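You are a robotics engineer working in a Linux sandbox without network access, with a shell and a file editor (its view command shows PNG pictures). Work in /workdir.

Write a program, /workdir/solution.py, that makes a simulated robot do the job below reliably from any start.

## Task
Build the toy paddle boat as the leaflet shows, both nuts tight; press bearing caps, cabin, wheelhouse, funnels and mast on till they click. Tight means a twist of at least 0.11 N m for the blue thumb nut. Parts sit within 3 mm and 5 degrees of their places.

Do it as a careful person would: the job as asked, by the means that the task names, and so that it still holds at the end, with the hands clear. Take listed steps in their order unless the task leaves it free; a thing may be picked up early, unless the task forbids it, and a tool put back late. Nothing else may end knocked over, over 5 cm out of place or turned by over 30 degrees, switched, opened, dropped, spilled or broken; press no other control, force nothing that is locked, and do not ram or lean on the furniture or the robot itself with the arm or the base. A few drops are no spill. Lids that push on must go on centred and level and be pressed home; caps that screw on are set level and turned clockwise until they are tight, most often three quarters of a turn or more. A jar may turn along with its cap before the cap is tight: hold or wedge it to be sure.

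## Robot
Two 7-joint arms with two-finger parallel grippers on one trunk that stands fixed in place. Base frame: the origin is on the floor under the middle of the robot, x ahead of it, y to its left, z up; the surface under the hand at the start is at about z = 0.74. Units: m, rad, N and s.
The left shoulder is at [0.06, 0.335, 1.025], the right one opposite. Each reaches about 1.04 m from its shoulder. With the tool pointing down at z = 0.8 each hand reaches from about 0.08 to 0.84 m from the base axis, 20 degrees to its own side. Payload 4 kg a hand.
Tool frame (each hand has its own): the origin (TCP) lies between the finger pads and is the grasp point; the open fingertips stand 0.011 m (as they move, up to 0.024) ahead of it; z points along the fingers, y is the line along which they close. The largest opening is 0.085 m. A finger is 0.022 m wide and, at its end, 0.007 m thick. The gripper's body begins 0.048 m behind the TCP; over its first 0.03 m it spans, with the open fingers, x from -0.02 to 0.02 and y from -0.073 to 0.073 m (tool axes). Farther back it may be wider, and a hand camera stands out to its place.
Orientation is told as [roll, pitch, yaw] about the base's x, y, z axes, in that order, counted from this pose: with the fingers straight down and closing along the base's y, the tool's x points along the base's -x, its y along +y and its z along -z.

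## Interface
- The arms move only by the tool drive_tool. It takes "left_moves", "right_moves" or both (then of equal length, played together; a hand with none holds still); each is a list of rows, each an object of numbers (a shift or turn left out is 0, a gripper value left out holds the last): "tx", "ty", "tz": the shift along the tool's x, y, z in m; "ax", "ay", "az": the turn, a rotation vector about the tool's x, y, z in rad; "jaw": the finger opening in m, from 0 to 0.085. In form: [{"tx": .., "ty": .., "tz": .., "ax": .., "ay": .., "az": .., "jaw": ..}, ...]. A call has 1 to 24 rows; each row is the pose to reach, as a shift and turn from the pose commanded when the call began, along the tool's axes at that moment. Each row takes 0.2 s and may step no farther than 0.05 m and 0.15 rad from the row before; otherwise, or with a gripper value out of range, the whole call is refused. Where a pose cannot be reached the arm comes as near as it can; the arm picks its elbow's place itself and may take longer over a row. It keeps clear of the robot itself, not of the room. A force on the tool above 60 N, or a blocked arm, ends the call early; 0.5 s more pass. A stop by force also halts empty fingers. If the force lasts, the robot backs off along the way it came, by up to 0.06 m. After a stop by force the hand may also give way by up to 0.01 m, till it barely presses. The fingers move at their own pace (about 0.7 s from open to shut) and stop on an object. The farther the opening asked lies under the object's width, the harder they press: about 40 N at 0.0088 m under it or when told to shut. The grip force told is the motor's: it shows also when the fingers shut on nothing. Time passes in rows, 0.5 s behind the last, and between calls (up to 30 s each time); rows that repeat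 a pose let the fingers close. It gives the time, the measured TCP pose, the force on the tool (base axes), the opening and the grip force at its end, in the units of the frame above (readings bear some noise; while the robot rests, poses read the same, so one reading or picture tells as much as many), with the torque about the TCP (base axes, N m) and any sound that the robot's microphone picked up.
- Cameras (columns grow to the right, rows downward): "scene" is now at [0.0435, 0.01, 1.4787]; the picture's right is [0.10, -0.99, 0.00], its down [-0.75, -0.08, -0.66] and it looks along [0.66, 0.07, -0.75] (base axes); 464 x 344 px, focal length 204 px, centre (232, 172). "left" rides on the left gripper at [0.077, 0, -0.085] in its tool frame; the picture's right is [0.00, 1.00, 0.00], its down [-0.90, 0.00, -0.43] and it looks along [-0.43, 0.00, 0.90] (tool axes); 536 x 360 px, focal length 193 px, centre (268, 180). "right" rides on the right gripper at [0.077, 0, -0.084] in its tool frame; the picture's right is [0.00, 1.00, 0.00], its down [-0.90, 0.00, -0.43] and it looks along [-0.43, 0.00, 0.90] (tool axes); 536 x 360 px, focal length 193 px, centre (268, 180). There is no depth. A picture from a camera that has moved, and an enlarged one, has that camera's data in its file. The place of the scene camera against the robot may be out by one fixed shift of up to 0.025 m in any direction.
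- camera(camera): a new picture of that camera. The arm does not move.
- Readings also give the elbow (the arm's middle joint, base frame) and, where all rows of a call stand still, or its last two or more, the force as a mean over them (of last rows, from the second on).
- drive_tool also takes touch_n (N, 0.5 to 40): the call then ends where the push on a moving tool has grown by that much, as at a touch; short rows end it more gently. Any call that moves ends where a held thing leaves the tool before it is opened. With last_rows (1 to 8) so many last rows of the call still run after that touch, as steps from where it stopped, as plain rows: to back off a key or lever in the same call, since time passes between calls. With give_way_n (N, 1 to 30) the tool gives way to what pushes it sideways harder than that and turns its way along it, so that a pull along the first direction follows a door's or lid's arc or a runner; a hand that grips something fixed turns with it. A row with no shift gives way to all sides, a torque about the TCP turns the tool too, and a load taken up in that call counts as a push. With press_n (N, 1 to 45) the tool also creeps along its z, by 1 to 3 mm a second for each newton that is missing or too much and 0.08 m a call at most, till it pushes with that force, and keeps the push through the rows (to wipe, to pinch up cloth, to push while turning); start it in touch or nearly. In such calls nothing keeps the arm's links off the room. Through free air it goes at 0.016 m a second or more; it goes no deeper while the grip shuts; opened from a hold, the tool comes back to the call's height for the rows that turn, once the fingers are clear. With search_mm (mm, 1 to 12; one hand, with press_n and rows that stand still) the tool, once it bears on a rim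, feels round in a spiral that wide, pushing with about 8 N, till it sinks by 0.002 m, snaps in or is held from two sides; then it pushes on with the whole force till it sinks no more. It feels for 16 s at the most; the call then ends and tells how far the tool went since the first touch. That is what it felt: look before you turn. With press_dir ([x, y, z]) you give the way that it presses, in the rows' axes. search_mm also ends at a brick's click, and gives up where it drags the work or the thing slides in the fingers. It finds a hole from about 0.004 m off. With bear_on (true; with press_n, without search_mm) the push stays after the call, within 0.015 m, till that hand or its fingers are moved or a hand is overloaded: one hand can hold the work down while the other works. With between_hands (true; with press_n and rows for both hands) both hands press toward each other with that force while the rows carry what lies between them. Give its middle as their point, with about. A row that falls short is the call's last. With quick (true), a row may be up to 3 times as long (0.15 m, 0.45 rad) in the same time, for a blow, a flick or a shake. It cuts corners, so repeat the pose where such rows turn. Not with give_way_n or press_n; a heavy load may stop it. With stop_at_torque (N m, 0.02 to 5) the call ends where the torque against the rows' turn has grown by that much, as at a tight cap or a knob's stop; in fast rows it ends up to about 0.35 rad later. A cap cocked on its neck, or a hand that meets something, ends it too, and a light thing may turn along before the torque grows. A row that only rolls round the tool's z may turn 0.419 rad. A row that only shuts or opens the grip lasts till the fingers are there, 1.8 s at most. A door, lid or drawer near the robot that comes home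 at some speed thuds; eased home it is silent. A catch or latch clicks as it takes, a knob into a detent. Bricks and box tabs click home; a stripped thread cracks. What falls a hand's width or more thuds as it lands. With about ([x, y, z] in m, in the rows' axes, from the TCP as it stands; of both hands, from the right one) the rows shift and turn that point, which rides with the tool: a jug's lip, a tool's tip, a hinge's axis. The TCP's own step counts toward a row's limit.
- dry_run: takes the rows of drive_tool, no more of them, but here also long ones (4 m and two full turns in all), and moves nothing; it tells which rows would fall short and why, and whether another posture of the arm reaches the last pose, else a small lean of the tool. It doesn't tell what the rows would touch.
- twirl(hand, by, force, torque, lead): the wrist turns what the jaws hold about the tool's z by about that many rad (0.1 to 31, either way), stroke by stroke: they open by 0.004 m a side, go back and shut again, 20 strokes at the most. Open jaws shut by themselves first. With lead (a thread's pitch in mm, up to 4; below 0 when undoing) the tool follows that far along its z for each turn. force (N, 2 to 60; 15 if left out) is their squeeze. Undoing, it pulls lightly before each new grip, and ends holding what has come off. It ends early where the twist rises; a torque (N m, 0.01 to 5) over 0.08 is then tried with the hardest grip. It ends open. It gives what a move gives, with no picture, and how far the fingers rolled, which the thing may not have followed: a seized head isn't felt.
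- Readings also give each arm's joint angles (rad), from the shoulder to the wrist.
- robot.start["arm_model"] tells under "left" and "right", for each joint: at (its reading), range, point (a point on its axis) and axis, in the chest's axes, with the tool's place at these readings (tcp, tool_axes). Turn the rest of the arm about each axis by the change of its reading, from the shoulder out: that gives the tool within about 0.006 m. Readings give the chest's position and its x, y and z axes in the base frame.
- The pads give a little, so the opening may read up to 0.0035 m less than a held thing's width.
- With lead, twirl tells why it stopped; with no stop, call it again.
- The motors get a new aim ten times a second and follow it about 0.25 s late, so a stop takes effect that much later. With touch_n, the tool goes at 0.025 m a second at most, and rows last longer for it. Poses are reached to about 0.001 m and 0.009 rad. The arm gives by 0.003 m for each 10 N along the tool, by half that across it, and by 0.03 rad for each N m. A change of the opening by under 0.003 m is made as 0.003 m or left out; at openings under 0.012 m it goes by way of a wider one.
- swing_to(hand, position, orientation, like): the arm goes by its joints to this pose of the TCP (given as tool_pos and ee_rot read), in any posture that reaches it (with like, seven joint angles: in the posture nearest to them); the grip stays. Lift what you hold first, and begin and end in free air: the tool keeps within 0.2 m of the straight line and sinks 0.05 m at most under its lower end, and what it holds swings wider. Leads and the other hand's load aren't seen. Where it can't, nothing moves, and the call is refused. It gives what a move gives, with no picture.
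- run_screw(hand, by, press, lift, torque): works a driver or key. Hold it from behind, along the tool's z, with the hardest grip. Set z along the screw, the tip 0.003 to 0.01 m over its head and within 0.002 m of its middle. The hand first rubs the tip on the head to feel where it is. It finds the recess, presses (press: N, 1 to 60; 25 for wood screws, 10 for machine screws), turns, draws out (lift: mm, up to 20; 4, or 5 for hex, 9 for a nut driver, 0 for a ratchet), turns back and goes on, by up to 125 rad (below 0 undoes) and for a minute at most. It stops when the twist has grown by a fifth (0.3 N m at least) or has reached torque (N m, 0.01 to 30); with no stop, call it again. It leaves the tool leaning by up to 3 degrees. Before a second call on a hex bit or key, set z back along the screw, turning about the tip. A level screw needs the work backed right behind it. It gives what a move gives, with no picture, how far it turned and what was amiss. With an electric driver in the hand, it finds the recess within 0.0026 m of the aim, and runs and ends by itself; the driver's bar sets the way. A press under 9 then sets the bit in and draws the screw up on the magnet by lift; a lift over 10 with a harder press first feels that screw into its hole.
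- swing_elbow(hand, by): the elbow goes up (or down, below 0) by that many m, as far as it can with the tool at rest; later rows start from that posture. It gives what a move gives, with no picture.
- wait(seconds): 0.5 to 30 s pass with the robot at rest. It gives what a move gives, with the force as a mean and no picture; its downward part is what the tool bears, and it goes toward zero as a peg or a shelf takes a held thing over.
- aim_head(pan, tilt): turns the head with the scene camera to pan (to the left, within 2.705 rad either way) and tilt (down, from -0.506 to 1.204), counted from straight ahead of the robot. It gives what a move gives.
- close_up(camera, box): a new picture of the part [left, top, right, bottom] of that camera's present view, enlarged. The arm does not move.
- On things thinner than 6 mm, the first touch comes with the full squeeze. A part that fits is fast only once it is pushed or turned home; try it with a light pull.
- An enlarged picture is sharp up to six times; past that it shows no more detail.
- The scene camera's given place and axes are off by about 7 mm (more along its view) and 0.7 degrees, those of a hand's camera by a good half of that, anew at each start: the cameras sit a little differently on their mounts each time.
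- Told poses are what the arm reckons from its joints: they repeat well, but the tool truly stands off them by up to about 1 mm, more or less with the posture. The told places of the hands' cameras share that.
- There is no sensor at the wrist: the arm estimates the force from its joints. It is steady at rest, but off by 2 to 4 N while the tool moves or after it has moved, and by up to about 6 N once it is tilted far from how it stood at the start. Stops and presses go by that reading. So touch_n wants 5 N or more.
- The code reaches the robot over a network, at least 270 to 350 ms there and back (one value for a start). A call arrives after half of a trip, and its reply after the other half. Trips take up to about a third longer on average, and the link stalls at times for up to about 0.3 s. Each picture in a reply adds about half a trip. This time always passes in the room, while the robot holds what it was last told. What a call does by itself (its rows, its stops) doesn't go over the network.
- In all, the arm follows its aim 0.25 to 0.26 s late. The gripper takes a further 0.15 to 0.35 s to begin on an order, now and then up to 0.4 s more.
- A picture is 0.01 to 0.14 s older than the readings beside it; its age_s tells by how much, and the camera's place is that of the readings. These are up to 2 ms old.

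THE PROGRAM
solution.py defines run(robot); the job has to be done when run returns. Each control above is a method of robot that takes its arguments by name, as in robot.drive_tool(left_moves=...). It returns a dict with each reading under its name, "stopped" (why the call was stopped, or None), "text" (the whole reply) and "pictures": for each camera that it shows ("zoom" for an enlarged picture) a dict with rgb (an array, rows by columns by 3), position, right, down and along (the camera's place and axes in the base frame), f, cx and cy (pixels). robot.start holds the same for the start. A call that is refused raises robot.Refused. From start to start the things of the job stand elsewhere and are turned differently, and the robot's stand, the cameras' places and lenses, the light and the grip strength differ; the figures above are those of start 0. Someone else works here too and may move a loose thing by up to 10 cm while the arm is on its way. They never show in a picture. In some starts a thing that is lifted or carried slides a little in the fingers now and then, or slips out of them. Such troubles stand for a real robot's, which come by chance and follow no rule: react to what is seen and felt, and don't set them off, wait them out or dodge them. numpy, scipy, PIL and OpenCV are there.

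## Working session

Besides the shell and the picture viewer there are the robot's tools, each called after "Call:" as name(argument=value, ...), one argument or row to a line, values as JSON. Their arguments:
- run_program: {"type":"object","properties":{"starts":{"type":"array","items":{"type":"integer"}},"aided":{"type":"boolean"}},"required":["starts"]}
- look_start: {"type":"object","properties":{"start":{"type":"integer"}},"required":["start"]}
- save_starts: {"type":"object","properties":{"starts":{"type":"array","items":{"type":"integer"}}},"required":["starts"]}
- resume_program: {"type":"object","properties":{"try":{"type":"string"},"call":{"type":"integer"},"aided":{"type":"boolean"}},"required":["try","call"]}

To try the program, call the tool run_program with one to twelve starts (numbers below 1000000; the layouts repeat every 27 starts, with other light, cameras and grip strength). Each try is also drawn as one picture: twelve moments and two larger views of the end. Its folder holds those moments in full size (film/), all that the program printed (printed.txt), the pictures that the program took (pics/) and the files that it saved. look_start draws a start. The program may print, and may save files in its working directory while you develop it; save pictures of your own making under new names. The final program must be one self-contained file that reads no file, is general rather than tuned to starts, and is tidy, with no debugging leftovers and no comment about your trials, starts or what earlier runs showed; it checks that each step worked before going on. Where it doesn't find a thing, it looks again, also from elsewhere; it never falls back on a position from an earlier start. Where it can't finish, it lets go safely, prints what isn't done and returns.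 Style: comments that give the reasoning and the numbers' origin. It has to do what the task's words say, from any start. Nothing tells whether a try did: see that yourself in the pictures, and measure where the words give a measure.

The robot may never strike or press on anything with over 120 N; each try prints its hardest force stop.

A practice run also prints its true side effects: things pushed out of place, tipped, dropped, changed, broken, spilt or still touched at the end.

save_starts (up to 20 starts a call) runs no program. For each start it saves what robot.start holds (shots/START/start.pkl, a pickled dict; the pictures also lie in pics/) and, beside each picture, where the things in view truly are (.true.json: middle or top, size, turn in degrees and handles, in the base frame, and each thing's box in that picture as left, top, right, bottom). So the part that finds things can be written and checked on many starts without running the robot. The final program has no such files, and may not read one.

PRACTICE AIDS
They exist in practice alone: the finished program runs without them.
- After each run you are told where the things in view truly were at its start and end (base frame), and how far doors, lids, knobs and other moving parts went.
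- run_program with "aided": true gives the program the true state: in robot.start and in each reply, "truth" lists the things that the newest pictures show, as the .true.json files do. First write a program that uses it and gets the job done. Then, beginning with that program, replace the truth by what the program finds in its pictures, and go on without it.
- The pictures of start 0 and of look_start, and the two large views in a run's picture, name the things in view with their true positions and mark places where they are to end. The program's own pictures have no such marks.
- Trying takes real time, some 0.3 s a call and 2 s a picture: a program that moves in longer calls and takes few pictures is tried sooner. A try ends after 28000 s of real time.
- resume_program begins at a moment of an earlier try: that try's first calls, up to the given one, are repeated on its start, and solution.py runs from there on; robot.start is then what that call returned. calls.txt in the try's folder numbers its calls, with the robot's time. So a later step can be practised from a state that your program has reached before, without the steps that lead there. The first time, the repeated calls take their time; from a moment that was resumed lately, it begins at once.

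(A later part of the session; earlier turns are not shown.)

```bash
cd /workdir && cat src/50_hand.py
```

```text
# ---------------------------------------------------------------- hands

class Trouble(Exception):
    """A step did not work out."""


def tool_pose(at, yaw, tilt=0.0):
    """A tool pointing down with its camera towards yaw; tilt swings the fingers that way too."""
    return flat(*at, yaw) @ pose(turn=(0, -tilt, 0)) @ pose(turn=(np.pi, 0, 0))


class Hand:
    """One arm with its gripper and camera. Every move starts from the measured pose."""
    LEAN = 0.15

    def __init__(self, robot, side):
        self.robot, self.side = robot, side
        self.sign = 1 if side == "left" else -1
        model = robot.start["arm_model"][side]
        joints = np.array(model["point"]) * 1000 + np.array(robot.start["chest position"]) * 1000
        self.shoulder = joints[1]
        self.upper_arm, self.forearm = norm(joints[3] - joints[1]), norm(joints[5] - joints[3])
        self.wrist_back = 1000 * norm(np.subtract(model["point"][5], model["tcp"]))
        self.roll_sign = np.sign(np.dot(model["axis"][6], np.array(model["tool_axes"])[:, 2]))
        self.sound = ""             # all that was heard during this hand's moves
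        self.read(robot.start)
        told = robot.start["pictures"][side]
        camera = pose(np.array(told["position"]) * 1000)
        camera[:3, :3] = Rotation.from_matrix(np.array([told[k] for k in ("right", "down", "along")]).T).as_matrix()
        self.mount = inv(self.T) @ camera
        self.lens = {k: told[k] for k in ("f", "cx", "cy")}
        self.frame = np.array(told["rgb"].shape[1::-1])
        self.table_tint = None      # the table's colour as this camera sees it
        self.load = None            # the part in the fingers
        self.home = None            # the tool's pose when it took that part
        self.tried = []             # poses for taking and putting that the present step has used

    def read(self, reply):
        side = self.side
        self.T = pose(np.array(reply[side + "_tool_pos"]) * 1000)
        self.T[:3, :3] = Rotation.from_euler("xyz", reply[side + "_ee_rot"]).as_matrix() @ np.diag([-1, 1, -1])
        self.aim = self.T
        self.width = reply[side + "_width"] * 1000
        self.squeeze = reply[side + "_grasp_force"]
        self.joints = np.array(reply[side + "_joint angles"])
        self.stopped = reply["stopped"]
        self.sound += str(reply.get("heard", ""))

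    @property
    def at(self):
        return self.T[:3, 3]

    @property
    def clicked(self):
        return "snap" in self.sound or "click" in self.sound

    def to_wrist(self, T):
        return T[:3, 3] - self.wrist_back * T[:3, 2] - self.shoulder

    def spare_reach(self, T):
        """How much farther the arm could stretch with the tool at T."""
        return self.upper_arm + self.forearm - norm(self.to_wrist(T))

    def wrist_angles(self, T):
        """Twist, bend and roll of the last three joints, to some 0.3 rad, with the tool at T and the elbow up."""
        way = self.to_wrist(T)
        cosine = (way @ way + self.forearm ** 2 - self.upper_arm ** 2) / (2 * norm(way) * self.forearm)
        pitch = np.arccos(way[2] / norm(way)) + np.arccos(np.clip(cosine, -1, 1))
        out = unit(way * (1, 1, 0))
        along, over = np.sin(pitch) * out + np.cos(pitch) * UP, np.cos(pitch) * out - np.sin(pitch) * UP
        R = np.array([over, (-out[1], out[0], 0), along]) @ T[:3, :3]
        return np.arctan2(R[1, 2], R[0, 2]), np.arccos(np.clip(R[2, 2], -1, 1)), np.arctan2(-R[2, 1], R[2, 0])

    def manages(self, T):
        """Whether T keeps the joints off their stops and the wrist off its straight pose, where it turns over."""
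        twist, bend, roll = self.wrist_angles(T)
        return 0 < self.spare_reach(T) < 400 and abs(twist) < 1.7 and 0.2 < bend < 1.95 and abs(roll) < 2.7

    def within_reach(self, T):
        """T, drawn back level towards the shoulder as far as the arm needs."""
        back = unit((self.shoulder - T[:3, 3]) * (1, 1, 0))
        return next((P for P in (shifted(T, d * back) for d in range(0, 200, 3)) if self.spare_reach(P) > 6), T)

    def outward(self, T):
        """The heading from the shoulder to T: with the camera that way the last joint is mid-range."""
        return np.arctan2(*(T[:3, 3] - self.shoulder)[1::-1])

    def drive(self, poses, jaw=None, **options):
        """One drive_tool call through these poses."""
        rows = []
        for T in poses:
            step = inv(self.aim) @ T
            values = np.r_[step[:3, 3] / 1000, turn_of(step)]
            rows.append(dict(zip(("tx", "ty", "tz", "ax", "ay", "az"), values.tolist())))
            if jaw is not None:
                rows[-1]["jaw"] = float(np.clip(jaw, 0, 85)) / 1000
        self.read(self.robot.drive_tool(**{self.side + "_moves": rows}, **options))
        # Rows count from the commanded pose, which isn't told. The tool lands within some 0.4 mm
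        # of it, so after a plain move the last row tells more about it than the reading does.
        miss = inv(poses[-1]) @ self.T
        if not self.stopped and "press_n" not in options and norm(miss[:3, 3]) < 1.8 and norm(turn_of(miss)) < 0.012:
            self.aim = poses[-1] @ pose(0.4 * miss[:3, 3], 0.4 * turn_of(miss))

    def line(self, T, step, start=None):
        """Poses along the straight way to T, step (mm) and at most 0.14 rad apart.

        The wrist rolls whichever way round keeps its last joint off the stop.
        """
        start = self.aim if start is None else start
        way = inv(start) @ T
        quat = Rotation.from_matrix(way[:3, :3]).as_quat()
        roll = wrap(2 * np.arctan2(quat[2], quat[3]))
        lean = turn_of(way @ pose(turn=(0, 0, -roll)))
        if abs(self.roll_sign * self.joints[6] + roll - self.wrist_angles(T)[2]) > np.pi and abs(roll) > 0.5:
            roll -= 2 * np.pi * np.sign(roll)
        count = int(np.ceil(max(norm(way[:3, 3]) / step, np.hypot(roll, norm(lean)) / 0.14, 1)))
        return [start @ pose(way[:3, 3] * s, lean * s) @ pose(turn=(0, 0, roll * s))
                for s in np.arange(1, count + 1) / count]

    def move(self, T, jaw=None, step=40.0, **options):
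        """Go straight to T; raises Trouble if the tool does not get there."""
        for _ in range(8):
            poses = self.line(T, step)
            self.drive(poses[:20] + [T] * (len(poses) <= 20), jaw, **options)
            if self.stopped:
                raise Trouble(f"the {self.side} hand was stopped: {self.stopped}")
            if norm(self.at - T[:3, 3]) < 2.5 and norm(turn_of(inv(self.T) @ T)) < 0.02:
                return
        raise Trouble(f"the {self.side} hand can't reach {np.round(T[:3, 3])}")

    def swing(self, T):
        """Go to T by the joints, into the plain posture with the elbow up."""
        angles = Rotation.from_matrix(T[:3, :3] @ np.diag([-1, 1, -1])).as_euler("xyz")
        self.read(self.robot.swing_to(hand=self.side, position=(T[:3, 3] / 1000).tolist(),
                                      orientation=angles.tolist(), like=[0, 0.4, 0, 1.5, 0, 1.1, 0]))

    def rise(self, height):
        self.move(self.within_reach(shifted(self.T, (0, 0, height))))

    def creep(self, T, force, step=1.5):
        """Ease straight to T; True if the tool touched something before it got there."""
        poses = self.line(T, step)
        while poses:
            self.drive(poses[:22] + [T] * (len(poses) <= 22), touch_n=force)
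            if self.stopped:
                return True
            poses = poses[22:]
        return False

    def set_jaw(self, width):
        aim = self.aim
        self.drive([aim] * 3, width)
        self.aim = aim

    def press(self, force, rows=6, **options):
        """Push down with this force.

        An outstretched arm that is pushed straight down slides outwards, so the push leans in.
        """
        way = unit(-UP - self.LEAN * unit((self.at - self.shoulder) * (1, 1, 0)))
        self.drive([self.aim] * rows, press_n=force, press_dir=(way @ self.aim[:3, :3]).tolist(), **options)

    def look(self, points=None, most=6.0):
        """A picture; with points, the largest close-up that holds them all."""
        if points is None:
            data = self.robot.camera(camera=self.side)["pictures"][self.side]
        else:
            q = apply(inv(self.T @ self.mount), points)
            pixels = q[:, :2] / np.maximum(q[:, 2:], 1.0) * self.lens["f"] + [self.lens["cx"], self.lens["cy"]]
            low, high = np.clip(pixels.min(0), 0, self.frame), np.clip(pixels.max(0), 0, self.frame)
            size = self.frame * np.clip(((high - low + 8) / self.frame).max(), 1 / most, 0.98)
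            corner = np.clip((low + high - size) / 2, 0, self.frame - size)
            box = np.rint(np.r_[corner, corner + size]).astype(int).tolist()
            data = self.robot.close_up(camera=self.side, box=box)["pictures"]["zoom"]
        return Picture(data, self.T @ self.mount, self.T, self.width, self.table_tint)

    def calibrate(self):
        """Find where the camera really sits by looking at the hand's own finger pads.

        The told mount is off by some 4 mm, and by more along its view; the pads, wide open and nearly
        shut, give it to about 0.1 mm at the fingertips, which is where it matters.
        """
        pads = pads_shape(self.width)
        wide = self.look(apply(self.T, pads.edges[:, :3]), most=1.6)
        shifts = grid((16, 1.3), (16, 1.3), (30, 1.3)) @ wide.camera[:3, :3].T
        coarse = hunt(pads, [self.T], shifts, wide, [], 1.3)
        guess = Guess(coarse, [6, 6, 6, 0.012, 0.012, 0.012])
        step = align([(pads, wide, [])], guess, coarse, capture=1.5)[0]
        self.mount = inv(guess.moved(step)) @ self.T @ self.mount
        pictures = []
        for width, sides in ((85, (-1, 1)), (25, (0,))):
            self.set_jaw(width)
            points = pads_shape(self.width).edges[:, :3]
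            for side in sides:
                picture = self.look(apply(self.T, points[points[:, 1] * side >= 0]))
                picture.camera, picture.eye = self.mount, self.mount[:3, 3]     # work in the tool frame
                pictures.append(picture)
        guess = Guess(np.eye(4), [2, 2, 2, 0.012, 0.012, 0.012])
        # The narrow opening may be a step or two of its 0.4 mm reading off what the picture shows.
        fits = [align([(pads_shape(p.width + slack * (p.width < 50)), p, []) for p in pictures], guess, guess.T, 0.8)
                for slack in (0, -0.4, 0.4, -0.8, 0.8)]
        step, _, support = next((fit for fit in fits if fit[2] > 0.85), max(fits, key=lambda fit: fit[2]))
        self.mount = inv(guess.moved(step)) @ self.mount
        return support
```

```bash
cd /workdir && cat src/70_build.py
```

```text
# ---------------------------------------------------------------- building

# The leaflet's steps: the part, the part it goes on, its place in that one's frame, how far it
# slides over its peg or into its pocket, and how it is fastened.
Step = namedtuple("Step", "kind on place travel fit")
STEPS = [
    Step("weight", "hull", flat(4.6, 22, FLOOR), 6, "set"),
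    Step("weight", "hull", flat(4.6, -22, FLOOR), 6, "set"),
    Step("float", "hull", flat(-45.5, 0, FLOOR), 7, "set"),
    Step("wheel", "hull", flat(AXLE_X, 0, 31 - 26.6), 10, "set"),
    Step("cap", "hull", flat(AXLE_X, ARM_Y, 37.8), 5.5, "click"),
    Step("cap", "hull", flat(AXLE_X, -ARM_Y, 37.8), 5.5, "click"),
    Step("deck", "hull", flat(0, 0, RIM), 16, "set"),
    Step("nut", "deck", flat(STUDS[0], 0, DECK_TOP), 12.5, "screw"),
    Step("nut", "deck", flat(STUDS[1], 0, DECK_TOP), 12.5, "screw"),
    Step("purple sailor", "deck", flat(15.5, 31, DECK_TOP), 8, "set"),
    Step("green sailor", "deck", flat(15.5, -31, DECK_TOP), 8, "set"),
    Step("ring", "deck", flat(72.7, 0, DECK_TOP), 11, "set"),
    Step("cabin", "deck", flat(BLOCK_X, 0, DECK_TOP), 10, "click"),
    Step("wheelhouse", "cabin", flat(17, 0, CABIN_TOP), 8, "click"),
    Step("funnel", "cabin", flat(-21.2, 14.1, CABIN_TOP), 9, "click"),
    Step("funnel", "cabin", flat(-21.2, -14.1, CABIN_TOP), 9, "click"),
    Step("mast", "wheelhouse", flat(-3, 0, 27), 8, "click"),
]
REST = {"set": 0.0, "click": 1.5, "screw": 6.0}     # how far over its place a part lies till it is fastened
PITCH = 1.0     # the nuts go down their 6 mm in six turns
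TIGHT = 0.2     # N m: the 0.11 asked for, and a margin for the wrist's estimate


class Builder:
    def __init__(self, robot):
        self.robot = robot
        self.hands = [Hand(robot, "left"), Hand(robot, "right")]
        self.table = None
        self.fitted = [("hull", np.eye(4))]     # kind and place in the boat's frame
        self.thread_left = 0.0                  # how far the latest nut still has to go down

    def other(self, hand):
        return self.hands[hand.sign > 0]

    # ------------------------------------------------------------ looking round

    def get_ready(self):
        """Calibrate both cameras and find the leaflet, the hull and the deck."""
        views = []
        for hand in self.hands:
            told = hand.mount
            for y in (260, 340, 180):       # each gives the fingers another background
                hand.mount = told
                hand.move(tool_pose((700, y * hand.sign, 1030), 0, 0.55), jaw=85)
                if hand.calibrate() > 0.7:
                    break
            else:
                raise Trouble(f"the {hand.side} camera doesn't show its fingers")
            hand.set_jaw(85)
            views.append(hand.look())
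        self.table = Table(find_leaflet(views))
        for hand, view in zip(self.hands, views):
            self.table.update(view, ("hull", "deck"))
            hand.table_tint = view.table_tint
            self.park(hand)
        self.survey()

    def missing(self, kinds):
        return [kind for kind in kinds if len(self.table.of_kind(kind)) < self.table.left[kind]]

    def survey(self, kinds=KINDS):
        """Look the table over, strip by strip, till these kinds have all been found; gives the views."""
        if not self.missing(kinds): return []  # dev
        left, right = self.hands
        views = []
        for hand, y, strips in ((left, 330, (370,)), (left, 120, (130,)), (right, -90, (-280, -60)),
                                (right, -330, (-280, -60)), (left, 400, (130, 480)), (left, 100, (370,))):
            if not self.missing(kinds):
                break
            self.use(hand)
            self.travel(hand, tool_pose((600, y, 1110), 0, 0.28), jaw=85)
            self.table.update(hand.look(), self.missing(("hull", "deck")))
            for strip, x in product(strips, (625, 835)):
                picture = hand.look([(x - 125, strip - 190, TABLE_Z), (x + 125, strip + 190, TABLE_Z)])
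                self.table.update(picture)
                views.append((picture, self.hiders(hand, picture) + [self.table.leaflet.body]))
        note("survey", self.missing(KINDS), " ".join("%s:%.2f(%d,%d)" % (t.kind[:6], t.score, *t.at[:2]) for t in self.table.things))
        return views

    def find(self, kind):
        self.survey(["hull", kind])
        if not self.table.of_kind(kind):
            raise Trouble(f"the {kind} is not to be seen")
        return self.table.of_kind(kind)

    @property
    def boat(self):
        if self.missing(["hull"]):
            raise Trouble("the hull is not to be seen")
        return self.table.of_kind("hull")[0]

    def place_of(self, step):
        """Where a step's part belongs, in the boat's frame."""
        return next(T for kind, T in self.fitted if kind == step.on) @ step.place

    def hiders(self, hand, picture):
        """Both hands and the held part, as things that block a picture."""
        other = self.other(hand)
        more = Shape().add(gripper_shape(other.width), other.T)
        if hand.load:
            more.add(hand.load.shape, hand.T @ hand.load.T, solids_only=True)
        return [picture.hand, more]

    def locate_boat(self, hand):
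        """Measure the boat's pose afresh; it shifts a little with every push."""
        boat = self.boat
        picture = hand.look(boat.points)
        blockers = self.hiders(hand, picture)
        starts = (boat.T, settle(boat.shape, 2 * np.pi, boat.T, picture, blockers, 8))
        seen = max((refine(boat.shape, Guess(T, (2, 2, 0.3, 0.002, 0.002, 0.02)), picture, blockers) for T in starts),
                   key=lambda guess: guess.support)
        note("boat", seen.support, seen.at, yaw_of(seen.T), seen.at - boat.at, turn_of(seen.T)[:2] * 1000)
        trace(picture, boat.shape, seen.T, blockers)
        if seen.support < 0.6:      # in the right pose 0.75 of its edges or more are found, in a wrong one half
            boat.score = 0.0        # it has to be looked for afresh
            raise Trouble("the boat is not where it was")
        boat.T = flat(*seen.at[:2], TABLE_Z, yaw_of(seen.T))

    def locate_fitted(self, hand, picture, kind, place, spread):
        """Fit one of the boat's parts in a picture, starting from its place on the boat."""
        rest = Shape()
        for other, T in self.fitted:
            if other != kind or norm(T[:3, 3] - place[:3, 3]) > 10:
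                rest.add(SHAPES[other], self.boat.T @ T, solids_only=True)
        blockers = self.hiders(hand, picture) + [rest]
        guess = Guess(self.boat.T @ place, spread[:5] + (spread[5] if KINDS[kind].period else 1e-4,))
        start = hunt(SHAPES[kind], [guess.T], grid(*((2 * s, 0.7) for s in spread[:3])), picture, blockers, 0.7)
        seen = refine(SHAPES[kind], guess, picture, blockers, start)
        note("fitted", kind, seen.support, seen.at - guess.at, turn_of(seen.T @ inv(guess.T)) * 1000)
        trace(picture, SHAPES[kind], seen.T, blockers)
        return seen

    # ------------------------------------------------------------ moving

    def park(self, hand):
        T = tool_pose((520, 430 * hand.sign, 1010), 0, 0.1)
        if hand.joints[5] < 0:      # the wrist has turned over; only a swing by the joints brings it back
            hand.move(shifted(hand.T, (min(0, 560 - hand.at[0]), 0, max(0, T[2, 3] - hand.at[2]))))
            hand.swing(T)
        elif hand.at[1] * hand.sign < 420 or hand.at[0] > 540:
            self.travel(hand, T)

    def use(self, hand):
        """Get the other hand out of this one's way."""
        self.park(self.other(hand))

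    def travel(self, hand, T, jaw=None):
        """Go up, over whatever stands on the way, and down to T."""
        points, leaflet = self.table.points(), self.table.leaflet.points
        for detour in (False, True):
            # The detour leads upright past the near side, clear of the leaflet and easy on the wrist.
            ends = [hand.T, T]
            ends[1:1] = [tool_pose((min(P[0, 3], 640), *P[1:3, 3]), yaw_of(P)) for P in ends] * detour
            # How far the hand reaches out sideways and below the TCP: a steep one has its wrist or camera low.
            steep = any(not -0.1 < P[2, 0] < 0.6 or abs(P[2, 1]) > 0.3 for P in ends)
            radius, hang = (330, 70) if steep else (125, 27)
            if hand.load:
                hang = max(hang, *(P[2, 3] - apply(P, hand.load.points)[:, 2].min() for P in ends))
            way = np.vstack([np.linspace(a[:2, 3], b[:2, 3], 20) for a, b in zip(ends, ends[1:])])
            level = points[cKDTree(way).query(points[:, :2])[0] < radius, 2].max(initial=TABLE_Z) + hang + 14
            stops = [hand.within_reach(shifted(P, (0, 0, max(0, level - P[2, 3])))) for P in ends]
            if detour or all(hand.manages(P) and clearance(P, 85, leaflet, 20) > 8
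                             for P in hand.line(stops[-1], 30, stops[0])):
                break
        if hand.at[2] < level - 3:
            hand.move(stops[0])
        for P in stops[1:]:
            hand.move(P, jaw)
        if stops[-1][2, 3] > T[2, 3] + 1:
            hand.move(T)

    def over_boat(self, hand, T):
        """T, raised till the hand and its load clear the boat wherever that stands."""
        lowest = apply(T, hand.load.points)[:, 2].min() if hand.load else T[2, 3] - 27
        return hand.within_reach(shifted(T, (0, 0, max(30, self.boat.points[:, 2].max() + 14 - lowest))))

    def hold_boat(self, hand, spots, busy):
        """Bear down on one of these spots of the boat, well clear of the other hand's poses."""
        points, leaflet = self.table.points(), self.table.leaflet.points
        busy = np.vstack([hand_points(T, 45) for T in busy])

        def cost(T):
            gap = min(clearance(shifted(T, (0, 0, up)), 0, busy, 60) for up in (0, 40, 80))
            return stance_cost(hand, T, 0, points, leaflet) + 4 * norm(T[:2, 2]) + 200 / gap if gap > 12 else np.inf

        T = min((self.boat.T @ grip_pose(Grip(0, None, (x, y, z + 5), z + 3), turn, tilt)
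                 for (x, y, z), turn, tilt in product(spots, ROUND, TILTS[::2])), key=cost)
        note("hold", hand.side, cost(T), apply(inv(self.boat.T), T[:3, 3]), "yaw", yaw_of(T), "tilt", norm(T[:2, 2]))
        if not np.isfinite(cost(T)):
            raise Trouble(f"the {hand.side} hand finds no room to hold the boat")
        self.travel(hand, shifted(T, (0, 0, 60)), jaw=0)
        hand.move(shifted(T, (0, 0, 4)))
        if not hand.creep(shifted(T, (0, 0, -9)), 5) or hand.at[2] > T[2, 3] + 1:
            raise Trouble("the holding hand did not land on the boat")
        hand.press(20, bear_on=True)

    def unhold(self, hand):
        hand.rise(70)
        self.park(hand)

    # ------------------------------------------------------------ taking a part

    def inspect(self, hand, thing):
        """Look round a thing from close by; False if it or a neighbour has been moved."""
        before = [t for t in self.table.things if norm(t.at - thing.at) < 110]
        self.table.update(hand.look(thing.at + grid((110, 110), (110, 110))))
        after = [t for t in self.table.things if norm(t.at - thing.at) < 100]
        if thing not in after or any(all(norm(t.at - b.at) > 5 for b in before) for t in after):
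            note("changed", thing.kind, thing in after, [(t.kind, round(float(t.score), 2), t.at[:2].round().tolist()) for t in after if t not in before])
            return False
        picture = hand.look(thing.points)
        blockers = self.table.blockers(picture, thing.at, [t for t in self.table.things if t is not thing])
        seen = []
        # Front and back of the cabin and the wheelhouse differ only in white pegs on white roofs.
        for turn in (0, np.pi) if thing.kind in ("cabin", "wheelhouse") else (0,):
            T = settle(thing.shape, KINDS[thing.kind].period, thing.T @ flat(yaw=turn), picture, blockers, 4)
            _, pixels, normals = picture.edges(thing.shape, T, blockers)
            strength, offsets = picture.profiles(pixels, normals, 3)
            faint = (strength * (np.abs(offsets) < 1.5)).max(1)
            seen.append(((faint / (faint + 2)).mean(), T))
        note("inspect", thing.kind, [(round(float(s), 3), T[:3, 3] - thing.at, round(float(yaw_of(T)), 2)) for s, T in seen])
        heading, thing.T = yaw_of(thing.T), max(seen, key=lambda s: s[0])[1]
        trace(picture, thing.shape, thing.T, blockers)
        return abs(wrap(yaw_of(thing.T) - heading)) < 0.2

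    def grasp(self, plan):
        """From over a thing, come down and close the fingers on it."""
        hand, thing, grip = plan.hand, plan.thing, plan.grip
        T = thing.T @ plan.take
        hand.tried.append(T)
        points = self.table.points()
        top = points[norm(points[:, :2] - T[:2, 3]) < grip.width / 2 + 30, 2].max()
        hand.move(shifted(T, (0, 0, max(top + 5 - hand_points(T, grip.width)[:, 2].min(), 5))), plan.opening)
        # On top of a part the fingers would stop 8 mm short or more; a later touch is the table's.
        if hand.creep(T, 7, step=4) and hand.at[2] > T[2, 3] + 6:
            raise Trouble(f"the fingers met something on their way down to the {thing.kind}")
        hand.set_jaw(max(grip.width - 11, 0))
        if not -3 < hand.width - grip.width < 2 or hand.squeeze < 8:
            raise Trouble(f"the fingers did not close on the {thing.kind}")

    def lift_off(self, plan):
        """Grasp a part, which from then on goes with the hand."""
        hand, thing = plan.hand, plan.thing
        self.grasp(plan)
        self.table.things.remove(thing)
        held = inv(hand.T) @ thing.T
        held[1, 3] = inv(plan.take)[1, 3]       # the jaws centre it; the table still tells its height
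        hand.load, hand.home = Thing(thing.kind, thing.shape, held), hand.T

    def take(self, kind, goal):
        """Pick up a part of this kind so that it can be set at the goal; gives the hand."""
        for _ in range(8):
            things = self.find(kind)
            plans = [plan_move(self.hands, thing, goal(), self.table) for thing in things]
            plan = min(filter(None, plans), key=lambda p: p.cost, default=None)
            if not plan:
                self.bring_out(things[0])
                continue
            hand, thing = plan.hand, plan.thing
            note("plan", kind, hand.side, plan.cost, plan.grip.width, plan.opening, "tilt", norm(plan.take[:2, 2]), "yaw", yaw_of(thing.T @ plan.take), yaw_of(goal() @ plan.put))
            self.use(hand)
            self.travel(hand, shifted(thing.T @ plan.take, (0, 0, 70)), jaw=max(plan.opening, 60))
            if not self.inspect(hand, thing):
                continue
            self.lift_off(plan)
            hand.tried.append(goal() @ plan.put)
            load, eye = apply(hand.T, hand.load.points), (hand.T @ hand.mount)[:3, 3]
            if np.any([t.body.hides(load[::5], eye) for t in self.table.things], 0).mean() > 0.3:
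< truncated lines 277-352 >
...close look, the tool pose that puts the held part in its place."""
        place = self.place_of(step)
        seat = apply(self.boat.T @ place, grid((24, 24), (24, 24)))
        picture = hand.look(np.vstack([self.near_load(hand), seat]))
        self.measure_load(hand, picture, lifted=True)
        spread = (0.7, 0.7, 0.15, 0.001, 0.001, 0.005)
        base = self.locate_fitted(hand, picture, step.on, place @ inv(step.place), spread)
        return base.T @ step.place @ inv(hand.load.T)

    def lower(self, hand, step, seated):
        """Ease the part over its peg or into its pocket; True once it has gone down all the way."""
        hand.sound = ""
        hand.move(shifted(seated, (0, 0, step.travel + 14)))
        hand.move(shifted(seated, (0, 0, step.travel + 3)))
        note("off", hand.at - seated[:3, 3], turn_of(hand.T @ inv(seated)) * 1000)
        touched = hand.creep(shifted(seated, (0, 0, -7)), 5)
        note("depth", step.kind, touched, hand.at - seated[:3, 3])
        # Heights are good to 2 mm; a part that lands on a peg or a rim stays 4 mm higher or more.
        limit = seated[2, 3] + REST[step.fit] + min(2.7, (step.travel - REST[step.fit]) / 2)
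        # A firmer push slides it off a chamfer. Only on a rim is it worth feeling round, for that
        # drags the light boat along.
        for options in ({}, {"search_mm": 3}):
            if touched and hand.at[2] > limit:
                hand.press(10, **options)
                note("search", step.kind, options, hand.at - seated[:3, 3])
        return touched and hand.at[2] <= limit

    def press_home(self, hand, step, seated):
        """Press harder and harder; True once the part clicks, False if it skids off instead."""
        start = hand.at
        for force in (14, 22, 30, 38, 45):
            if hand.clicked or norm((hand.at - start)[:2]) > 2.5 or hand.at[2] < seated[2, 3] - 4:
                break
            hand.press(force)
            note("press", step.kind, force, hand.at - seated[:3, 3], hand.clicked)
        hand.press(4)
        return hand.clicked

    def confirm(self, hand, kind, place):
        """See that a part that was let go lies in its place; looks twice before it says no."""
        for _ in range(2):
            T = self.boat.T @ place
            seen = self.locate_fitted(hand, hand.look(apply(T, SHAPES[kind].cloud * 1.3)), kind, place,
                                      (1.5, 1.5, 1.0, 0.02, 0.02, 0.02))
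            # One view is good to some 3 mm; off its peg or pocket a part is 5 mm high or more.
            if seen.support > 0.5 and np.abs(seen.at - T[:3, 3]).max() < 4.5:
                return
            hand.move(self.over_boat(hand, hand.T))
            self.locate_boat(hand)
        raise Trouble(f"the {kind} doesn't lie in its place")

    def fit(self, step):
        """Bring a part, put it in its place, and press it home if it is one that clicks."""
        if len(self.fitted) == 1:
            self.shift_boat()
        place = self.place_of(step)
        hand = self.take(step.kind, lambda: self.boat.T @ place)
        holder = None

        def view(height, back=0):
            T = shifted(self.boat.T @ place @ inv(hand.load.T), (0, 0, height))
            return shifted(T, -back * unit(T[:3, 0] * (1, 1, 0)))

        back = 90 if step.kind == "deck" else 0     # the deck hides the hull unless it is held back
        self.travel(hand, self.over_boat(hand, view(0, back)))
        self.locate_boat(hand)
        hand.move(self.over_boat(hand, view(0, back)))
        if step.kind == "cap":      # the stern's arms overhang, so a push on them would tip the hull
            holder = self.other(hand)
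            self.hold_boat(holder, [(68, 0, FLOOR)], [view(0), hand.T])
        for _ in range(3):
            hand.move(view(step.travel + 22, back))
            seated = self.aim(hand, step)
            if self.lower(hand, step, seated) and (step.fit != "click" or self.press_home(hand, step, seated)):
                break
            hand.move(self.over_boat(hand, shifted(hand.T, (0, 0, seated[2, 3] - hand.at[2]))))
            hand.move(self.over_boat(hand, view(0, back)))
            self.locate_boat(hand)
        else:
            raise Trouble(f"the {step.kind} doesn't go into its place")
        self.boat.T = shifted(self.boat.T, (hand.at - seated[:3, 3]) * (1, 1, 0))     # it went along with the part
        self.let_go(hand)
        if holder:
            self.unhold(holder)
        if step.fit != "click":     # a click has told already
            self.thread_left = REST[step.fit]
            self.confirm(hand, step.kind, shifted(place, (0, 0, self.thread_left)))
        self.fitted.append((step.kind, place))
        self.table.left[step.kind] -= 1
        self.boat.shape = self.table.shapes["hull"] = Shape().add(self.boat.shape).add(SHAPES[step.kind], place)

    def tighten(self, step):
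        """Run a nut down with the hand on its side of the boat while the other one holds the boat."""
        self.shift_boat()
        place, grip = self.place_of(step), GRIPS["nut"][0]
        side = (self.boat.T @ place)[1, 3] - apply(self.boat.T, (np.mean(STUDS), 0, 0))[1]
        hand = self.hands[int(side < 0)]

        def stance(at):
            # The strokes run clockwise from here, so the camera stays on the side away from the other hand.
            T = grip_pose(grip, hand.outward(flat(*at)) + 1.05 + 1.3 * hand.sign)
            return shifted(T, at)

        self.use(hand)
        self.travel(hand, self.over_boat(hand, stance((self.boat.T @ place)[:3, 3])), jaw=40)
        self.locate_boat(hand)
        T = stance((self.boat.T @ place)[:3, 3])
        spots = [(-92, -28), (-92, 28)] if place[0, 3] > 0 else [(70, -24), (70, 24), (91, 0)]
        self.hold_boat(self.other(hand), [(x, y, RIM + DECK_TOP) for x, y in spots],
                       [T @ pose((0, 0, -up), (0, 0, roll)) for roll in np.linspace(0, 2.7, 7) for up in (0, 30)])
        for _ in range(8):
            hand.move(shifted(T, (0, 0, 20)), jaw=grip.width + 10)
            picture = hand.look(apply(self.boat.T @ place, grid((22, 22), (22, 22), (20, 20))))
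            nut = self.locate_fitted(hand, picture, "nut", shifted(place, (0, 0, max(self.thread_left, 0))),
                                     (1.5, 1.5, 0.3, 0.004, 0.004, 0))
            T = stance(nut.at)
            if hand.creep(T, 7, step=4):
                raise Trouble("the fingers met something on their way down to the nut")
            reply = self.robot.twirl(hand=hand.side, by=15, force=15, torque=TIGHT, lead=PITCH)
            hand.read(reply)
            self.thread_left -= PITCH * reply["fingers rolled"] / (2 * np.pi)
            note("twirl", self.thread_left, reply["fingers rolled"], hand.at - T[:3, 3], yaw_of(T), yaw_of(hand.T))
            hand.move(shifted(hand.T, (0, 0, 20)))
            # Tight only if a fresh grip can't turn it on, and only at the end of the thread.
            if "rose" in str(reply["stopped"]) and reply["fingers rolled"] < 0.3:
                if self.thread_left > 1.5:
                    raise Trouble("the nut jams before it is down")
                self.unhold(self.other(hand))
                return
        raise Trouble("the nut does not get tight")

    # ------------------------------------------------------------ fallen and boxed-in parts

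    def look_round(self, kind, place):
        """The part of this kind that lies any way round near a place, or None."""
        def stations(hand, tilt):
            # The tool keeps its attitude, so that the camera's errors are the same in all four views.
            heading = flat(place[0], place[1], TABLE_Z + 280, hand.outward(flat(*place)))
            T = tool_pose((0, 0, 0), yaw_of(heading), tilt)
            eyes = apply(heading, [(-120, 0, 0), (0, 105, 0), (70, 0, 0), (0, -105, 0)])
            poses = [shifted(T, eye - (T @ hand.mount)[:3, 3]) for eye in eyes]
            return hand, [P for P in poses if hand.spare_reach(P) > 10 and hand.manages(P)
                          and clearance(P, 85, self.table.leaflet.points, 20) > 15]

        nearer = sorted(self.hands, key=lambda hand: norm(hand.shoulder - place))
        choices = [stations(hand, tilt) for hand, tilt in product(nearer, (0.3, 0.15, 0.45, 0.6))]
        hand, poses = max(choices, key=lambda choice: len(choice[1]))
        if len(poses) < 2:
            return None
        self.use(hand)
        reach = 30 + norm(SHAPES[kind].cloud - SHAPES[kind].middle).max()
        heats = []
        for T in poses:
            self.travel(hand, T, jaw=85)
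            picture = hand.look(place + grid((reach, reach), (reach, reach)))
            hiders = self.hiders(hand, picture) + [self.table.leaflet.body]
            heats.append((picture, oddness(picture, kind, self.table.things, hiders)))
        middle = odd_middle(heats, place)
        thing = sight(kind, middle, [(p, self.table.blockers(p, middle, self.table.things)) for p, _ in heats])
        note("sight", kind, place, middle, thing.score, thing.T[2, :3], apply(thing.T, thing.shape.middle), thing.points[:, 2].min())
        for picture, _ in heats: trace(picture, thing.shape, thing.T, None)  # dev
        # A half-hidden part scores down to 0.15; what scores as much by chance hangs in the air.
        points = thing.points
        rests = points[:, 2].min() < TABLE_Z + 1 or cKDTree(self.table.points()).query(points)[0].min() < 4
        return thing if rests and thing.score > 0.6 * Table.SURE else None

    def relocate(self, plan, T):
        """Carry out one of plan_rescues' plans; gives the part as it is seen at its new place."""
        hand, thing = plan.hand, plan.thing
        note("rescue", thing.kind, hand.side, plan.cost, plan.grip, plan.opening, "take", (thing.T @ plan.take)[2, :3], yaw_of(thing.T @ plan.take), "put", (T @ plan.take)[2, :3], yaw_of(T @ plan.take), T[:3, 3], T[2, :3])
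        self.use(hand)
        self.travel(hand, shifted(thing.T @ plan.take, (0, 0, 55)), jaw=max(plan.opening, 60))
        picture = hand.look(np.vstack([thing.points - 7, thing.points + 7]))
        blockers = self.table.blockers(picture, thing.at, [t for t in self.table.things if t is not thing])
        start = hunt(thing.shape, [thing.T], grid((6, 0.7), (6, 0.7)), picture, blockers, 0.7)
        seen = refine(thing.shape, Guess(thing.T, (3, 3, 0.3, 1e-4, 1e-4, 0.02)), picture, blockers, start)
        note("stray", seen.support, seen.at - thing.at)
        trace(picture, thing.shape, seen.T, blockers)
        if seen.support < 0.4:
            raise Trouble(f"the {thing.kind} is not where it lay")
        thing.T = seen.T
        self.lift_off(plan)
        self.set_down(hand, T @ inv(hand.load.T), room=20)
        thing = self.look_round(thing.kind, apply(T, thing.shape.middle))
        if not thing:
            raise Trouble(f"the {plan.thing.kind} is not where it was put")
        self.table.things.append(standing(thing) or thing)
        return self.table.things[-1]

    def bring_out(self, thing):
        """Stand a part up at a free place, by quarter turns; if it is boxed in, move a neighbour first."""
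        for _ in range(6):
            loose = sorted((t for t in self.table.things if t.kind != "hull" and norm(t.at - thing.at) < 120),
                           key=lambda t: (t is not thing, norm(t.at - thing.at)))
            plan, T = next((found for t in loose for found in plan_rescues(self.hands, t, self.table)), (None, None))
            if not plan:
                if thing.points[:, 2].min() < TABLE_Z + 1:      # the boat may be what is in the way
                    self.shift_boat(leave=thing.points[::20])
                break
            moved = self.relocate(plan, T)
            if plan.thing is thing:
                thing = moved
                if standing(thing):
                    return
        raise Trouble(f"no hand can get the {thing.kind} out and upright")

    # ------------------------------------------------------------ the whole job

    def free_hands(self):
        """Take the hands off the boat, put back what they hold and park them."""
        for hand in self.hands:
            hand.set_jaw(None)      # for fresh readings
            if hand.squeeze < 8 or hand.width < 3:
                hand.load = None
            if not hand.load and hand.at[2] < 950:
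                if hand.width > 2:
                    hand.set_jaw(hand.width + 4)
                hand.rise(70)
        for hand in self.hands:
            if hand.load:
                hand.rise(25)
                self.use(hand)
                self.set_down(hand, hand.home)
        for hand in self.hands:
            self.park(hand)

    def recover(self, kind):
        """After trouble with a part of this kind: look everything over again and stand up what has fallen."""
        table = self.table
        before, boats = list(table.things), table.of_kind("hull")
        self.free_hands()
        table.things = [boat for boat in boats if boat.score > 0]
        views = self.survey()
        if boats and self.missing(["hull"]):        # something may lie on it
            table.things = [t for t in table.things if not t.overlaps(boats[0])] + boats
        # A cap or a nut that has turned over looks much the same from afar.
        doubtful = [t for t in table.of_kind(kind) if t.kind != "hull" and all(norm(t.at - b.at) > 6 for b in before)]
        for thing in doubtful:
            table.things.remove(thing)
            seen = self.look_round(kind, thing.at + thing.shape.middle[2] * UP)
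            table.things.append(seen and standing(seen) or seen or thing)
        for lost in self.missing(PINCHES):
            heats = [(picture, oddness(picture, lost, table.things, hiders)) for picture, hiders in views]
            note("odd", lost, [p[:2] for p in odd_places(heats)[:9]])
            for place in odd_places(heats)[:6]:
                seen = self.look_round(lost, place) if self.missing([lost]) else None
                if seen:
                    table.things.append(standing(seen) or seen)
        while fallen := [t for t in table.things if t.kind != "hull" and not standing(t)]:
            self.bring_out(fallen[0])
        if self.missing([kind]):        # the one place that no camera sees is under the stern
            self.shift_boat(leave=apply(self.boat.T, grid((25, 25), (40, 40)) + (AXLE_X, 0, 0)))

    def persist(self, action, step):
        """Do a step, putting things right and trying again after each mishap."""
        for hand in self.hands:
            hand.tried = []
        for attempt in range(8):
            try:
                if attempt:
                    self.recover(step.kind)
                return action(step)
            except (Trouble, self.robot.Refused) as trouble:
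                note("TROUBLE", trouble)
                print(f"Trouble with the {step.kind}: {trouble}.")
        raise Trouble(f"the {step.kind} could not be fitted")
```

```bash
cd /workdir && cat src/60_plan.py; cat tools/final.py; cat tools/ed.py; grep -n "lru_cache" src/*.py
```

```text
# ---------------------------------------------------------------- choosing a grip

# width: between the pads; turns: headings of the tool against the part (0 and pi close across
# it); point: the point of the part that is held; low: how far over the part's underside the
# fingertips end; ahead: offsets of the pads towards the camera
Grip = namedtuple("Grip", "width turns point low ahead", defaults=[(0.0,)])
ROUND, ACROSS, ALONG = tuple(np.arange(24) * np.pi / 12), (0.0, np.pi), (np.pi / 2, -np.pi / 2)
GRIPS = {
    "weight": [Grip(24.0, ROUND, (0, 0, 15), 9)],                               # over the 6 mm pocket
    "float": [Grip(35.7, ACROSS, (0, 0, 20), 12), Grip(41.8, ALONG, (0, 0, 21), 15)],
    "wheel": [Grip(48.4, ACROSS, (0, 0, 47), 41)],                              # over the arms' pegs
    "cap": [Grip(29.8, ALONG, (0, 0, 7), 2.5, (-4.5, 4.5))],                    # off-centre, to miss the wheel
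    "deck": [Grip(61.9, ALONG, (BLOCK_X, 0, 9), 4.8), Grip(45.9, ACROSS, (BLOCK_X + 8, 0, 9), 4.8)],
    "nut": [Grip(21.6, ROUND, (0, 0, 9), 4)],
    "purple sailor": [Grip(17.4, ROUND, (0, 0, 8), 3)],
    "green sailor": [Grip(17.4, ROUND, (0, 0, 8), 3)],
    "ring": [Grip(34.0, ROUND, (0, 0, 5), 1.7)],
    "cabin": [Grip(51.9, ACROSS, (0, 0, 22), 12), Grip(67.9, ALONG, (0, 0, 27), 21)],
    "wheelhouse": [Grip(37.9, ACROSS, (0, 0, 26), 17), Grip(31.9, ALONG, (1, 0, 26), 17)],      # by its roof
    "funnel": [Grip(20.8, ROUND, (0, 0, 34), 27)],                              # by its band
    "mast": [Grip(18.2, ROUND, (0, 0, 5), 1.7)],
}
# To slide the boat, by how far it is built: a side wall, the deck's block or the cabin.
BOAT_GRIPS = {
    "hull": [Grip(2.9, ACROSS, (-45, y, 31), 24) for y in (-46.5, 46.5)],
    "deck": [Grip(45.9, ACROSS, (BLOCK_X, 0, RIM + 9), RIM + 4.8)],
    "cabin": [Grip(51.9, ACROSS, (BLOCK_X, 0, RIM + 31), RIM + 24)],
}
TILTS = (0.0, 0.15, 0.3, 0.45, 0.6)
Plan = namedtuple("Plan", "cost hand thing grip opening take put")      # take, put: the tool against the part


def grip_pose(grip, turn, tilt=0.0, ahead=0.0):
    """The tool's pose in the part's frame."""
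    # The pad's lowest point is on its 4.8 mm corner, 6.2 mm off its middle line.
    tips = 4.8 + (grip.point[2] - grip.low - 4.8 - 6.2 * abs(np.sin(tilt))) / np.cos(tilt)
    T = tool_pose(np.add(grip.point, (ahead * np.cos(turn), ahead * np.sin(turn), 0)), turn, tilt)
    return T @ pose((0, 0, tips - tip_ahead(grip.width)))


def clearance(T, width, points, most=10.0):
    """The gap between the hand at T and the nearest of these points."""
    q = apply(inv(T), points)
    boxes = gripper_boxes(width)
    q = q[((q > boxes[:, 0].min(0) - most) & (q < boxes[:, 1].max(0) + most)).all(1)].astype(np.float32)
    for low, high in boxes.astype(np.float32):
        most = norm(np.maximum(np.maximum(low - q, q - high), 0)).min(initial=most)
    return most


def hand_points(T, width):
    """Points all through the hand at T, for the other hand to keep clear of."""
    share = grid((1, 0.5), (1, 0.5), (1, 0.5)) / 2 + 0.5
    return apply(T, np.vstack([low + share * (high - low) for low, high in gripper_boxes(width)]))


def strain(hand, T):
    """How awkward a pose is for an arm; infinite if it is out of its range."""
    spare = min(hand.spare_reach(T), hand.spare_reach(shifted(T, (0, 0, 70))))
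    if spare < 8 or not hand.manages(T):
        return np.inf
    # What may have caused a mishap is not worth trying in just the same way.
    repeats = sum(norm(P[:3, 3] - T[:3, 3]) < 15 and norm(turn_of(inv(P) @ T)) < 0.4 for P in hand.tried)
    return max(0, 60 - spare) / 12 + hand.wrist_angles(T)[2] ** 2 / 2 + 4 * repeats


def stance_cost(hand, T, width, points, leaflet):
    """What speaks against coming straight down to T with the jaws this far open."""
    cost = strain(hand, T)
    if np.isfinite(cost):
        points = points[points[:, 2] > hand_points(T, width)[:, 2].min() - 1.0]
        gap = min(clearance(shifted(T, (0, 0, up)), width, points) for up in (0, 20))
        gap = min([gap] + [clearance(shifted(T, (0, 0, up)), width, leaflet, 20) - 8 for up in (0, 70)])
        cost += np.inf if gap < 1.0 else 12 / gap
    return cost


def plan_move(hands, thing, goal, table, grips=None):
    """The easiest way for one hand to take a thing and set it at the goal pose, or None."""
    others = table.points(but=thing)
    ends = [(T, others[norm(others[:, :2] - T[:2, 3]) < 170]) for T in (thing.T, goal)]
    leaflet, period = table.leaflet.points, KINDS[thing.kind].period
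    best = None
    for tilt, hand, (choice, grip) in product(TILTS, hands, enumerate(grips or GRIPS[thing.kind])):
        for ahead, (room, penalty) in product(grip.ahead, ((12, 0), (6, 3))):
            base = 6 * tilt + penalty + 0.5 * choice
            if best and base >= best.cost:
                continue
            holds = [grip_pose(grip, turn, tilt, ahead) for turn in grip.turns]
            take, put = (np.array([stance_cost(hand, T @ hold, grip.width + extra, points, leaflet) for hold in holds])
                         for (T, points), extra in zip(ends, (room, 5)))
            costs = base + take[:, None] + put
            if period > np.pi:      # only a part that looks the same when turned may be put down turned
                costs[~np.eye(len(holds), dtype=bool)] = np.inf
            i, j = np.unravel_index(costs.argmin(), costs.shape)
            if costs[i, j] < (best.cost if best else np.inf):
                best = Plan(costs[i, j], hand, thing, grip, grip.width + room, holds[i], holds[j])
    return best


# Any way to pinch a part that lies anyhow: the axis along which the jaws close, the width there,
# the point held, and how far along each axis that point may be moved off.
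Pinch = namedtuple("Pinch", "axis width point slack", defaults=[(0, 0, 0)])
PINCHES = {
    "weight": [Pinch(1, 24.0, (0, 0, 10), (0, 0, 6)), Pinch(2, 20.0, (0, 0, 10))],
    "float": [Pinch(axis, width, (0, 0, 14), (14, 11, 8)) for axis, width in enumerate((41.8, 35.7, 27.6))],
    "wheel": [Pinch(1, 48.4, (0, 0, 48))] + [Pinch(0, 53.8, (0, y, 26.6)) for y in (-22, 22)],
    "cap": [Pinch(axis, width, (0, 0, 6), (9, 0, 0)) for axis, width in enumerate((29.8, 11.8, 11.8))],
    "deck": [Pinch(0, 61.9, (BLOCK_X, 0, 9)), Pinch(1, 45.9, (BLOCK_X, 0, 9))],
    "nut": [Pinch(1, 21.6, (0, 0, 9)), Pinch(2, 18.0, (0, 0, 9))],
    "purple sailor": [Pinch(1, 17.4, (0, 0, 13)), Pinch(2, 35.5, (0, 0, 17.7))],
    "green sailor": [Pinch(1, 17.4, (0, 0, 13)), Pinch(2, 35.5, (0, 0, 17.7))],
    "ring": [Pinch(1, 34.0, (0, 0, 5)), Pinch(2, 9.9, (0, 0, 5))],
    "cabin": [Pinch(axis, width, (0, 0, 19), (24, 17, 9)) for axis, width in enumerate((67.9, 51.9))],
    "wheelhouse": [Pinch(axis, width, (1, 0, 24), (9, 12, 0)) for axis, width in enumerate((31.9, 37.9))],
    "funnel": [Pinch(1, 18.8, (0, 0, 15), (0, 0, 10)), Pinch(1, 20.8, (0, 0, 33)), Pinch(2, 37.9, (0, 0, 19))],
    "mast": [Pinch(1, 7.7, (0, 0, 25.5)), Pinch(1, 18.2, (0, 0, 6))],
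}
# Close to the table the camera stops the tool at a tilt of -0.57 and the wrist at 1.25. That
# is just enough to turn a part by a quarter between taking it and setting it down.
STEEP_TILTS = (0.0, 0.3, -0.3, 0.6, -0.45, 1.12, 1.25, -0.55, 1.02)


def spun_level(thing):
    """A round part's pose, spun about its axis so that its x lies level; the wheel's z ends up."""
    shape, up = thing.shape, thing.T[2, :3]
    if thing.kind == "wheel":
        return thing.T @ pose(shape.middle, (0, np.arctan2(up[0], up[2]), 0)) @ pose(-shape.middle)
    return thing.T if KINDS[thing.kind].period else thing.T @ flat(yaw=np.arctan2(-up[0], up[1]))


def pinch_holds(thing):
    """Each way to hold a part and to rest it after: pinch, tool in the part's frame, side up, tilt then."""
    up, cloud = thing.T[2, :3], thing.shape.cloud
    # Among other things, a part may be within reach only near its upper end.
    rises = [np.multiply(p.slack, np.clip(2 * up, -1, 1)) * (np.arange(3) != p.axis) for p in PINCHES[thing.kind]]
    higher = [p._replace(point=p.point + rise) for p, rise in zip(PINCHES[thing.kind], rises) if norm(rise) > 3]
    for pinch in PINCHES[thing.kind] + higher:
        spins = ACROSS if KINDS[thing.kind].period or pinch.axis == 2 else ROUND
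        for spin, tilt, (deep, ahead) in product(spins, STEEP_TILTS, ((7, 0), (2, 0), (5, 6), (5, -6))):
            y = np.eye(3)[2] * np.cos(spin) if pinch.axis == 2 else flat(yaw=spin)[:3, pinch.axis]
            if abs(y @ up) > 0.5:
                continue
            z = unit((y @ up) * y - up)
            hold = pose(pinch.point)
            hold[:3, :3] = np.column_stack([np.cross(y, z), y, z])
            hold = hold @ pose(turn=(0, tilt, 0)) @ pose((ahead, 0, deep - tip_ahead(pinch.width)))
            side = np.eye(3)[0 if pinch.axis == 2 else 2]
            for rest in (side, -side, np.cross(y, side), np.cross(side, y)):
                rest_tilt = np.arctan2(hold[:3, 0] @ rest, -hold[:3, 2] @ rest)
                if not min(STEEP_TILTS) - 0.04 < rest_tilt < max(STEEP_TILTS) + 0.04:
                    continue
                T = hold
                for normal, floor in ((up, TABLE_Z - thing.at[2]), (rest, (cloud @ rest).min())):
                    lack = floor + 1.2 - (hand_points(T, pinch.width) @ normal).min()
                    T = shifted(T, max(lack, 0) * unit(normal - (normal @ y) * y))
                x, _, z = apply(inv(T), pinch.point)
                bite = min(tip_ahead(pinch.width) - z, 11 - abs(x))     # how far the pads cover the point
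                if bite > (-2.5 if thing.kind == "cap" else 1.5):       # the cap's flat ends hold at a corner
                    yield pinch, T, rest, rest_tilt, bite


def plan_rescues(hands, thing, table):
    """Plans, best first, to bring a part to a free place and nearer to upright; each with its pose there."""
    thing.T = spun_level(thing)
    shape, leaflet = thing.shape, table.leaflet.points
    others = table.points(but=thing)
    around = np.vstack([others[norm(others - thing.at) < 300], thing.points])
    takes = []
    for pinch, hold, rest, rest_tilt, bite in pinch_holds(thing):
        # Each quarter turn that is still to do costs more than any awkward pose.
        base = 0 if upright(thing.kind, rest) else 40 if rest[2] > -0.5 else 80
        for hand, (room, penalty) in product(hands, ((12, 0), (6, 3))):
            cost = stance_cost(hand, thing.T @ hold, pinch.width + room, around, leaflet)
            if np.isfinite(cost):
                cost += base + penalty + max(0, 6 - bite) + norm(pinch.point - shape.middle) / 4
                cost += 2 * abs(rest_tilt) + 3 * norm((thing.T @ hold)[:2, 2])
                takes.append((cost, hand, pinch, room, hold, rest, rest_tilt))
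    # Free places near the robot's middle, where both hands reach, but a roll away from the edge.
    radius = norm(shape.cloud - shape.middle).max()
    places = grid((130, 20), (440, 20)) + (WORK_AREA[0, 0] + 185 + radius / 2, 40, 0)
    nearest = cKDTree(np.vstack([others, leaflet])[:, :2]).query
    room = nearest(places[:, :2])[0] - min(radius, 55)
    price = norm(places - (WORK_AREA[0, 0], 0, 0)) / 60 + 150 / np.clip(room, 1, 70)
    order = np.argsort(price)[:80:4]
    for cost, hand, pinch, extra, hold, rest, rest_tilt in sorted(takes, key=lambda take: take[0])[:60:2]:
        best = (np.inf, None)
        for yaw in ROUND:
            R = tool_pose((0, 0, 0), yaw, rest_tilt) @ inv(hold)
            R = shifted(R, (*-apply(R, shape.middle)[:2], TABLE_Z - apply(R, shape.cloud)[:, 2].min()))
            for k in order:
                T = shifted(R, places[k])
                total = price[k] + strain(hand, T @ hold)
                if thing.kind == "wheel":               # if it rolls, then along the table's edge
                    total += 10 * abs(T[1, 1])
                if not upright(thing.kind, rest):       # it should lie so that the next turn is easy
                    top = np.arctan2(*T[1::-1, 1 if thing.kind == "wheel" else 2])
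                    total += min(strain(each, tool_pose(T[:3, 3], top + turn, tilt))
                                 for each in hands for turn, tilt in ((0, -0.45), (np.pi, 1.12)))
                if total < best[0] and nearest(apply(T, shape.cloud[::9])[:, :2])[0].min() > 12:
                    total += stance_cost(hand, T @ hold, pinch.width + 20, others, leaflet)
                    best = min(best, (total, T), key=lambda b: b[0])
        if best[1] is not None:
            yield Plan(cost + best[0], hand, thing, pinch, pinch.width + extra, hold, hold), best[1]


def stud_reach(hands, T):
    """The reach that the left and the right arm have to spare straight over the stud on their side."""
    studs = sorted(apply(T, [(x, 0, 70) for x in STUDS]), key=lambda p: -p[1])
    return np.array([hand.spare_reach(pose(stud, (np.pi, 0, 0))) for hand, stud in zip(hands, studs)])


def plan_berth(hands, boat, table, leave):
    """Where to slide the boat, along a free way, so that its studs are in easy reach and it is off these points."""
    others = np.vstack([table.points(but=boat)[::7], table.leaflet.points])
    others = others[(norm(others[:, :2] - boat.at[:2]) < 380) & (others[:, 2] < TABLE_Z + 80)]
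    low, high = boat.shape.cloud[:, :2].min(0), boat.shape.cloud[:, :2].max(0)

    def slid(step):
        return shifted(boat.T, (step[0], step[1], 0)) @ flat(yaw=step[2])

    def gaps(step, points):
        q = apply(inv(slid(step)), points)[:, :2]
        return norm(np.maximum(np.maximum(low - q, q - high), 0))

    def cost(step):
        short = np.maximum(60 - stud_reach(hands, slid(step)), 0)
        near = 40 - gaps(step, leave).min(initial=40)
        return (short ** 2).sum() / 40 + 3 * near + 0.05 * norm(step[:2]) + 15 * abs(step[2])

    least, best = np.minimum(15, gaps(np.zeros(3), others) - 1), (np.inf, boat.T)
    for price, step in sorted(((cost(s), s) for s in grid((150, 10), (100, 10), (0.46, 0.15))), key=lambda c: c[0]):
        if price > best[0]:
            break
        way = np.array([gaps(share * step, others) for share in np.linspace(0.2, 1, 5)])
        if (way > least).all() and apply(slid(step), PLAN @ np.eye(2, 3))[:, 0].min() > WORK_AREA[0, 0] + 20:
            best = min(best, (price + 40 - way[-1].min(initial=40), slid(step)), key=lambda b: b[0])
    return best[1]
import glob,re
out=[]
for f in sorted(glob.glob('/workdir/src/[0-9]*.py')):
    for l in open(f):
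        if re.match(r'\s*(note|trace)\(',l) or l.rstrip().endswith('# dev'): continue
        out.append(l)
s=''.join(out);open('/workdir/solution.py','w').write(s);compile(s,'solution.py','exec')
print(len(out),'lines; long:',[i+1 for i,l in enumerate(out) if len(l.rstrip())>120]);print([l for l in out if re.search(r'\b(note|trace|truth)\b',l)])
def sub(f,a,b):
    f='/workdir/'+f;s=open(f).read(); assert s.count(a)==1,(f,a,s.count(a)); open(f,'w').write(s.replace(a,b))
def between(f,a,b,new):
    "replace from the start of a up to the start of b"
    f='/workdir/'+f;s=open(f).read();assert s.count(a)==1,(a,s.count(a));i=s.index(a);j=s.index(b,i+1) if b else len(s);open(f,'w').write(s[:i]+new+s[j:])
G,P,V,F,H,L,B=['src/'+n for n in ('10_geometry.py','20_parts.py','30_vision.py','40_find.py','50_hand.py','60_plan.py','70_build.py')]
src/10_geometry.py:3:from functools import cached_property, lru_cache
src/30_vision.py:56:    @lru_cache(maxsize=24)
```

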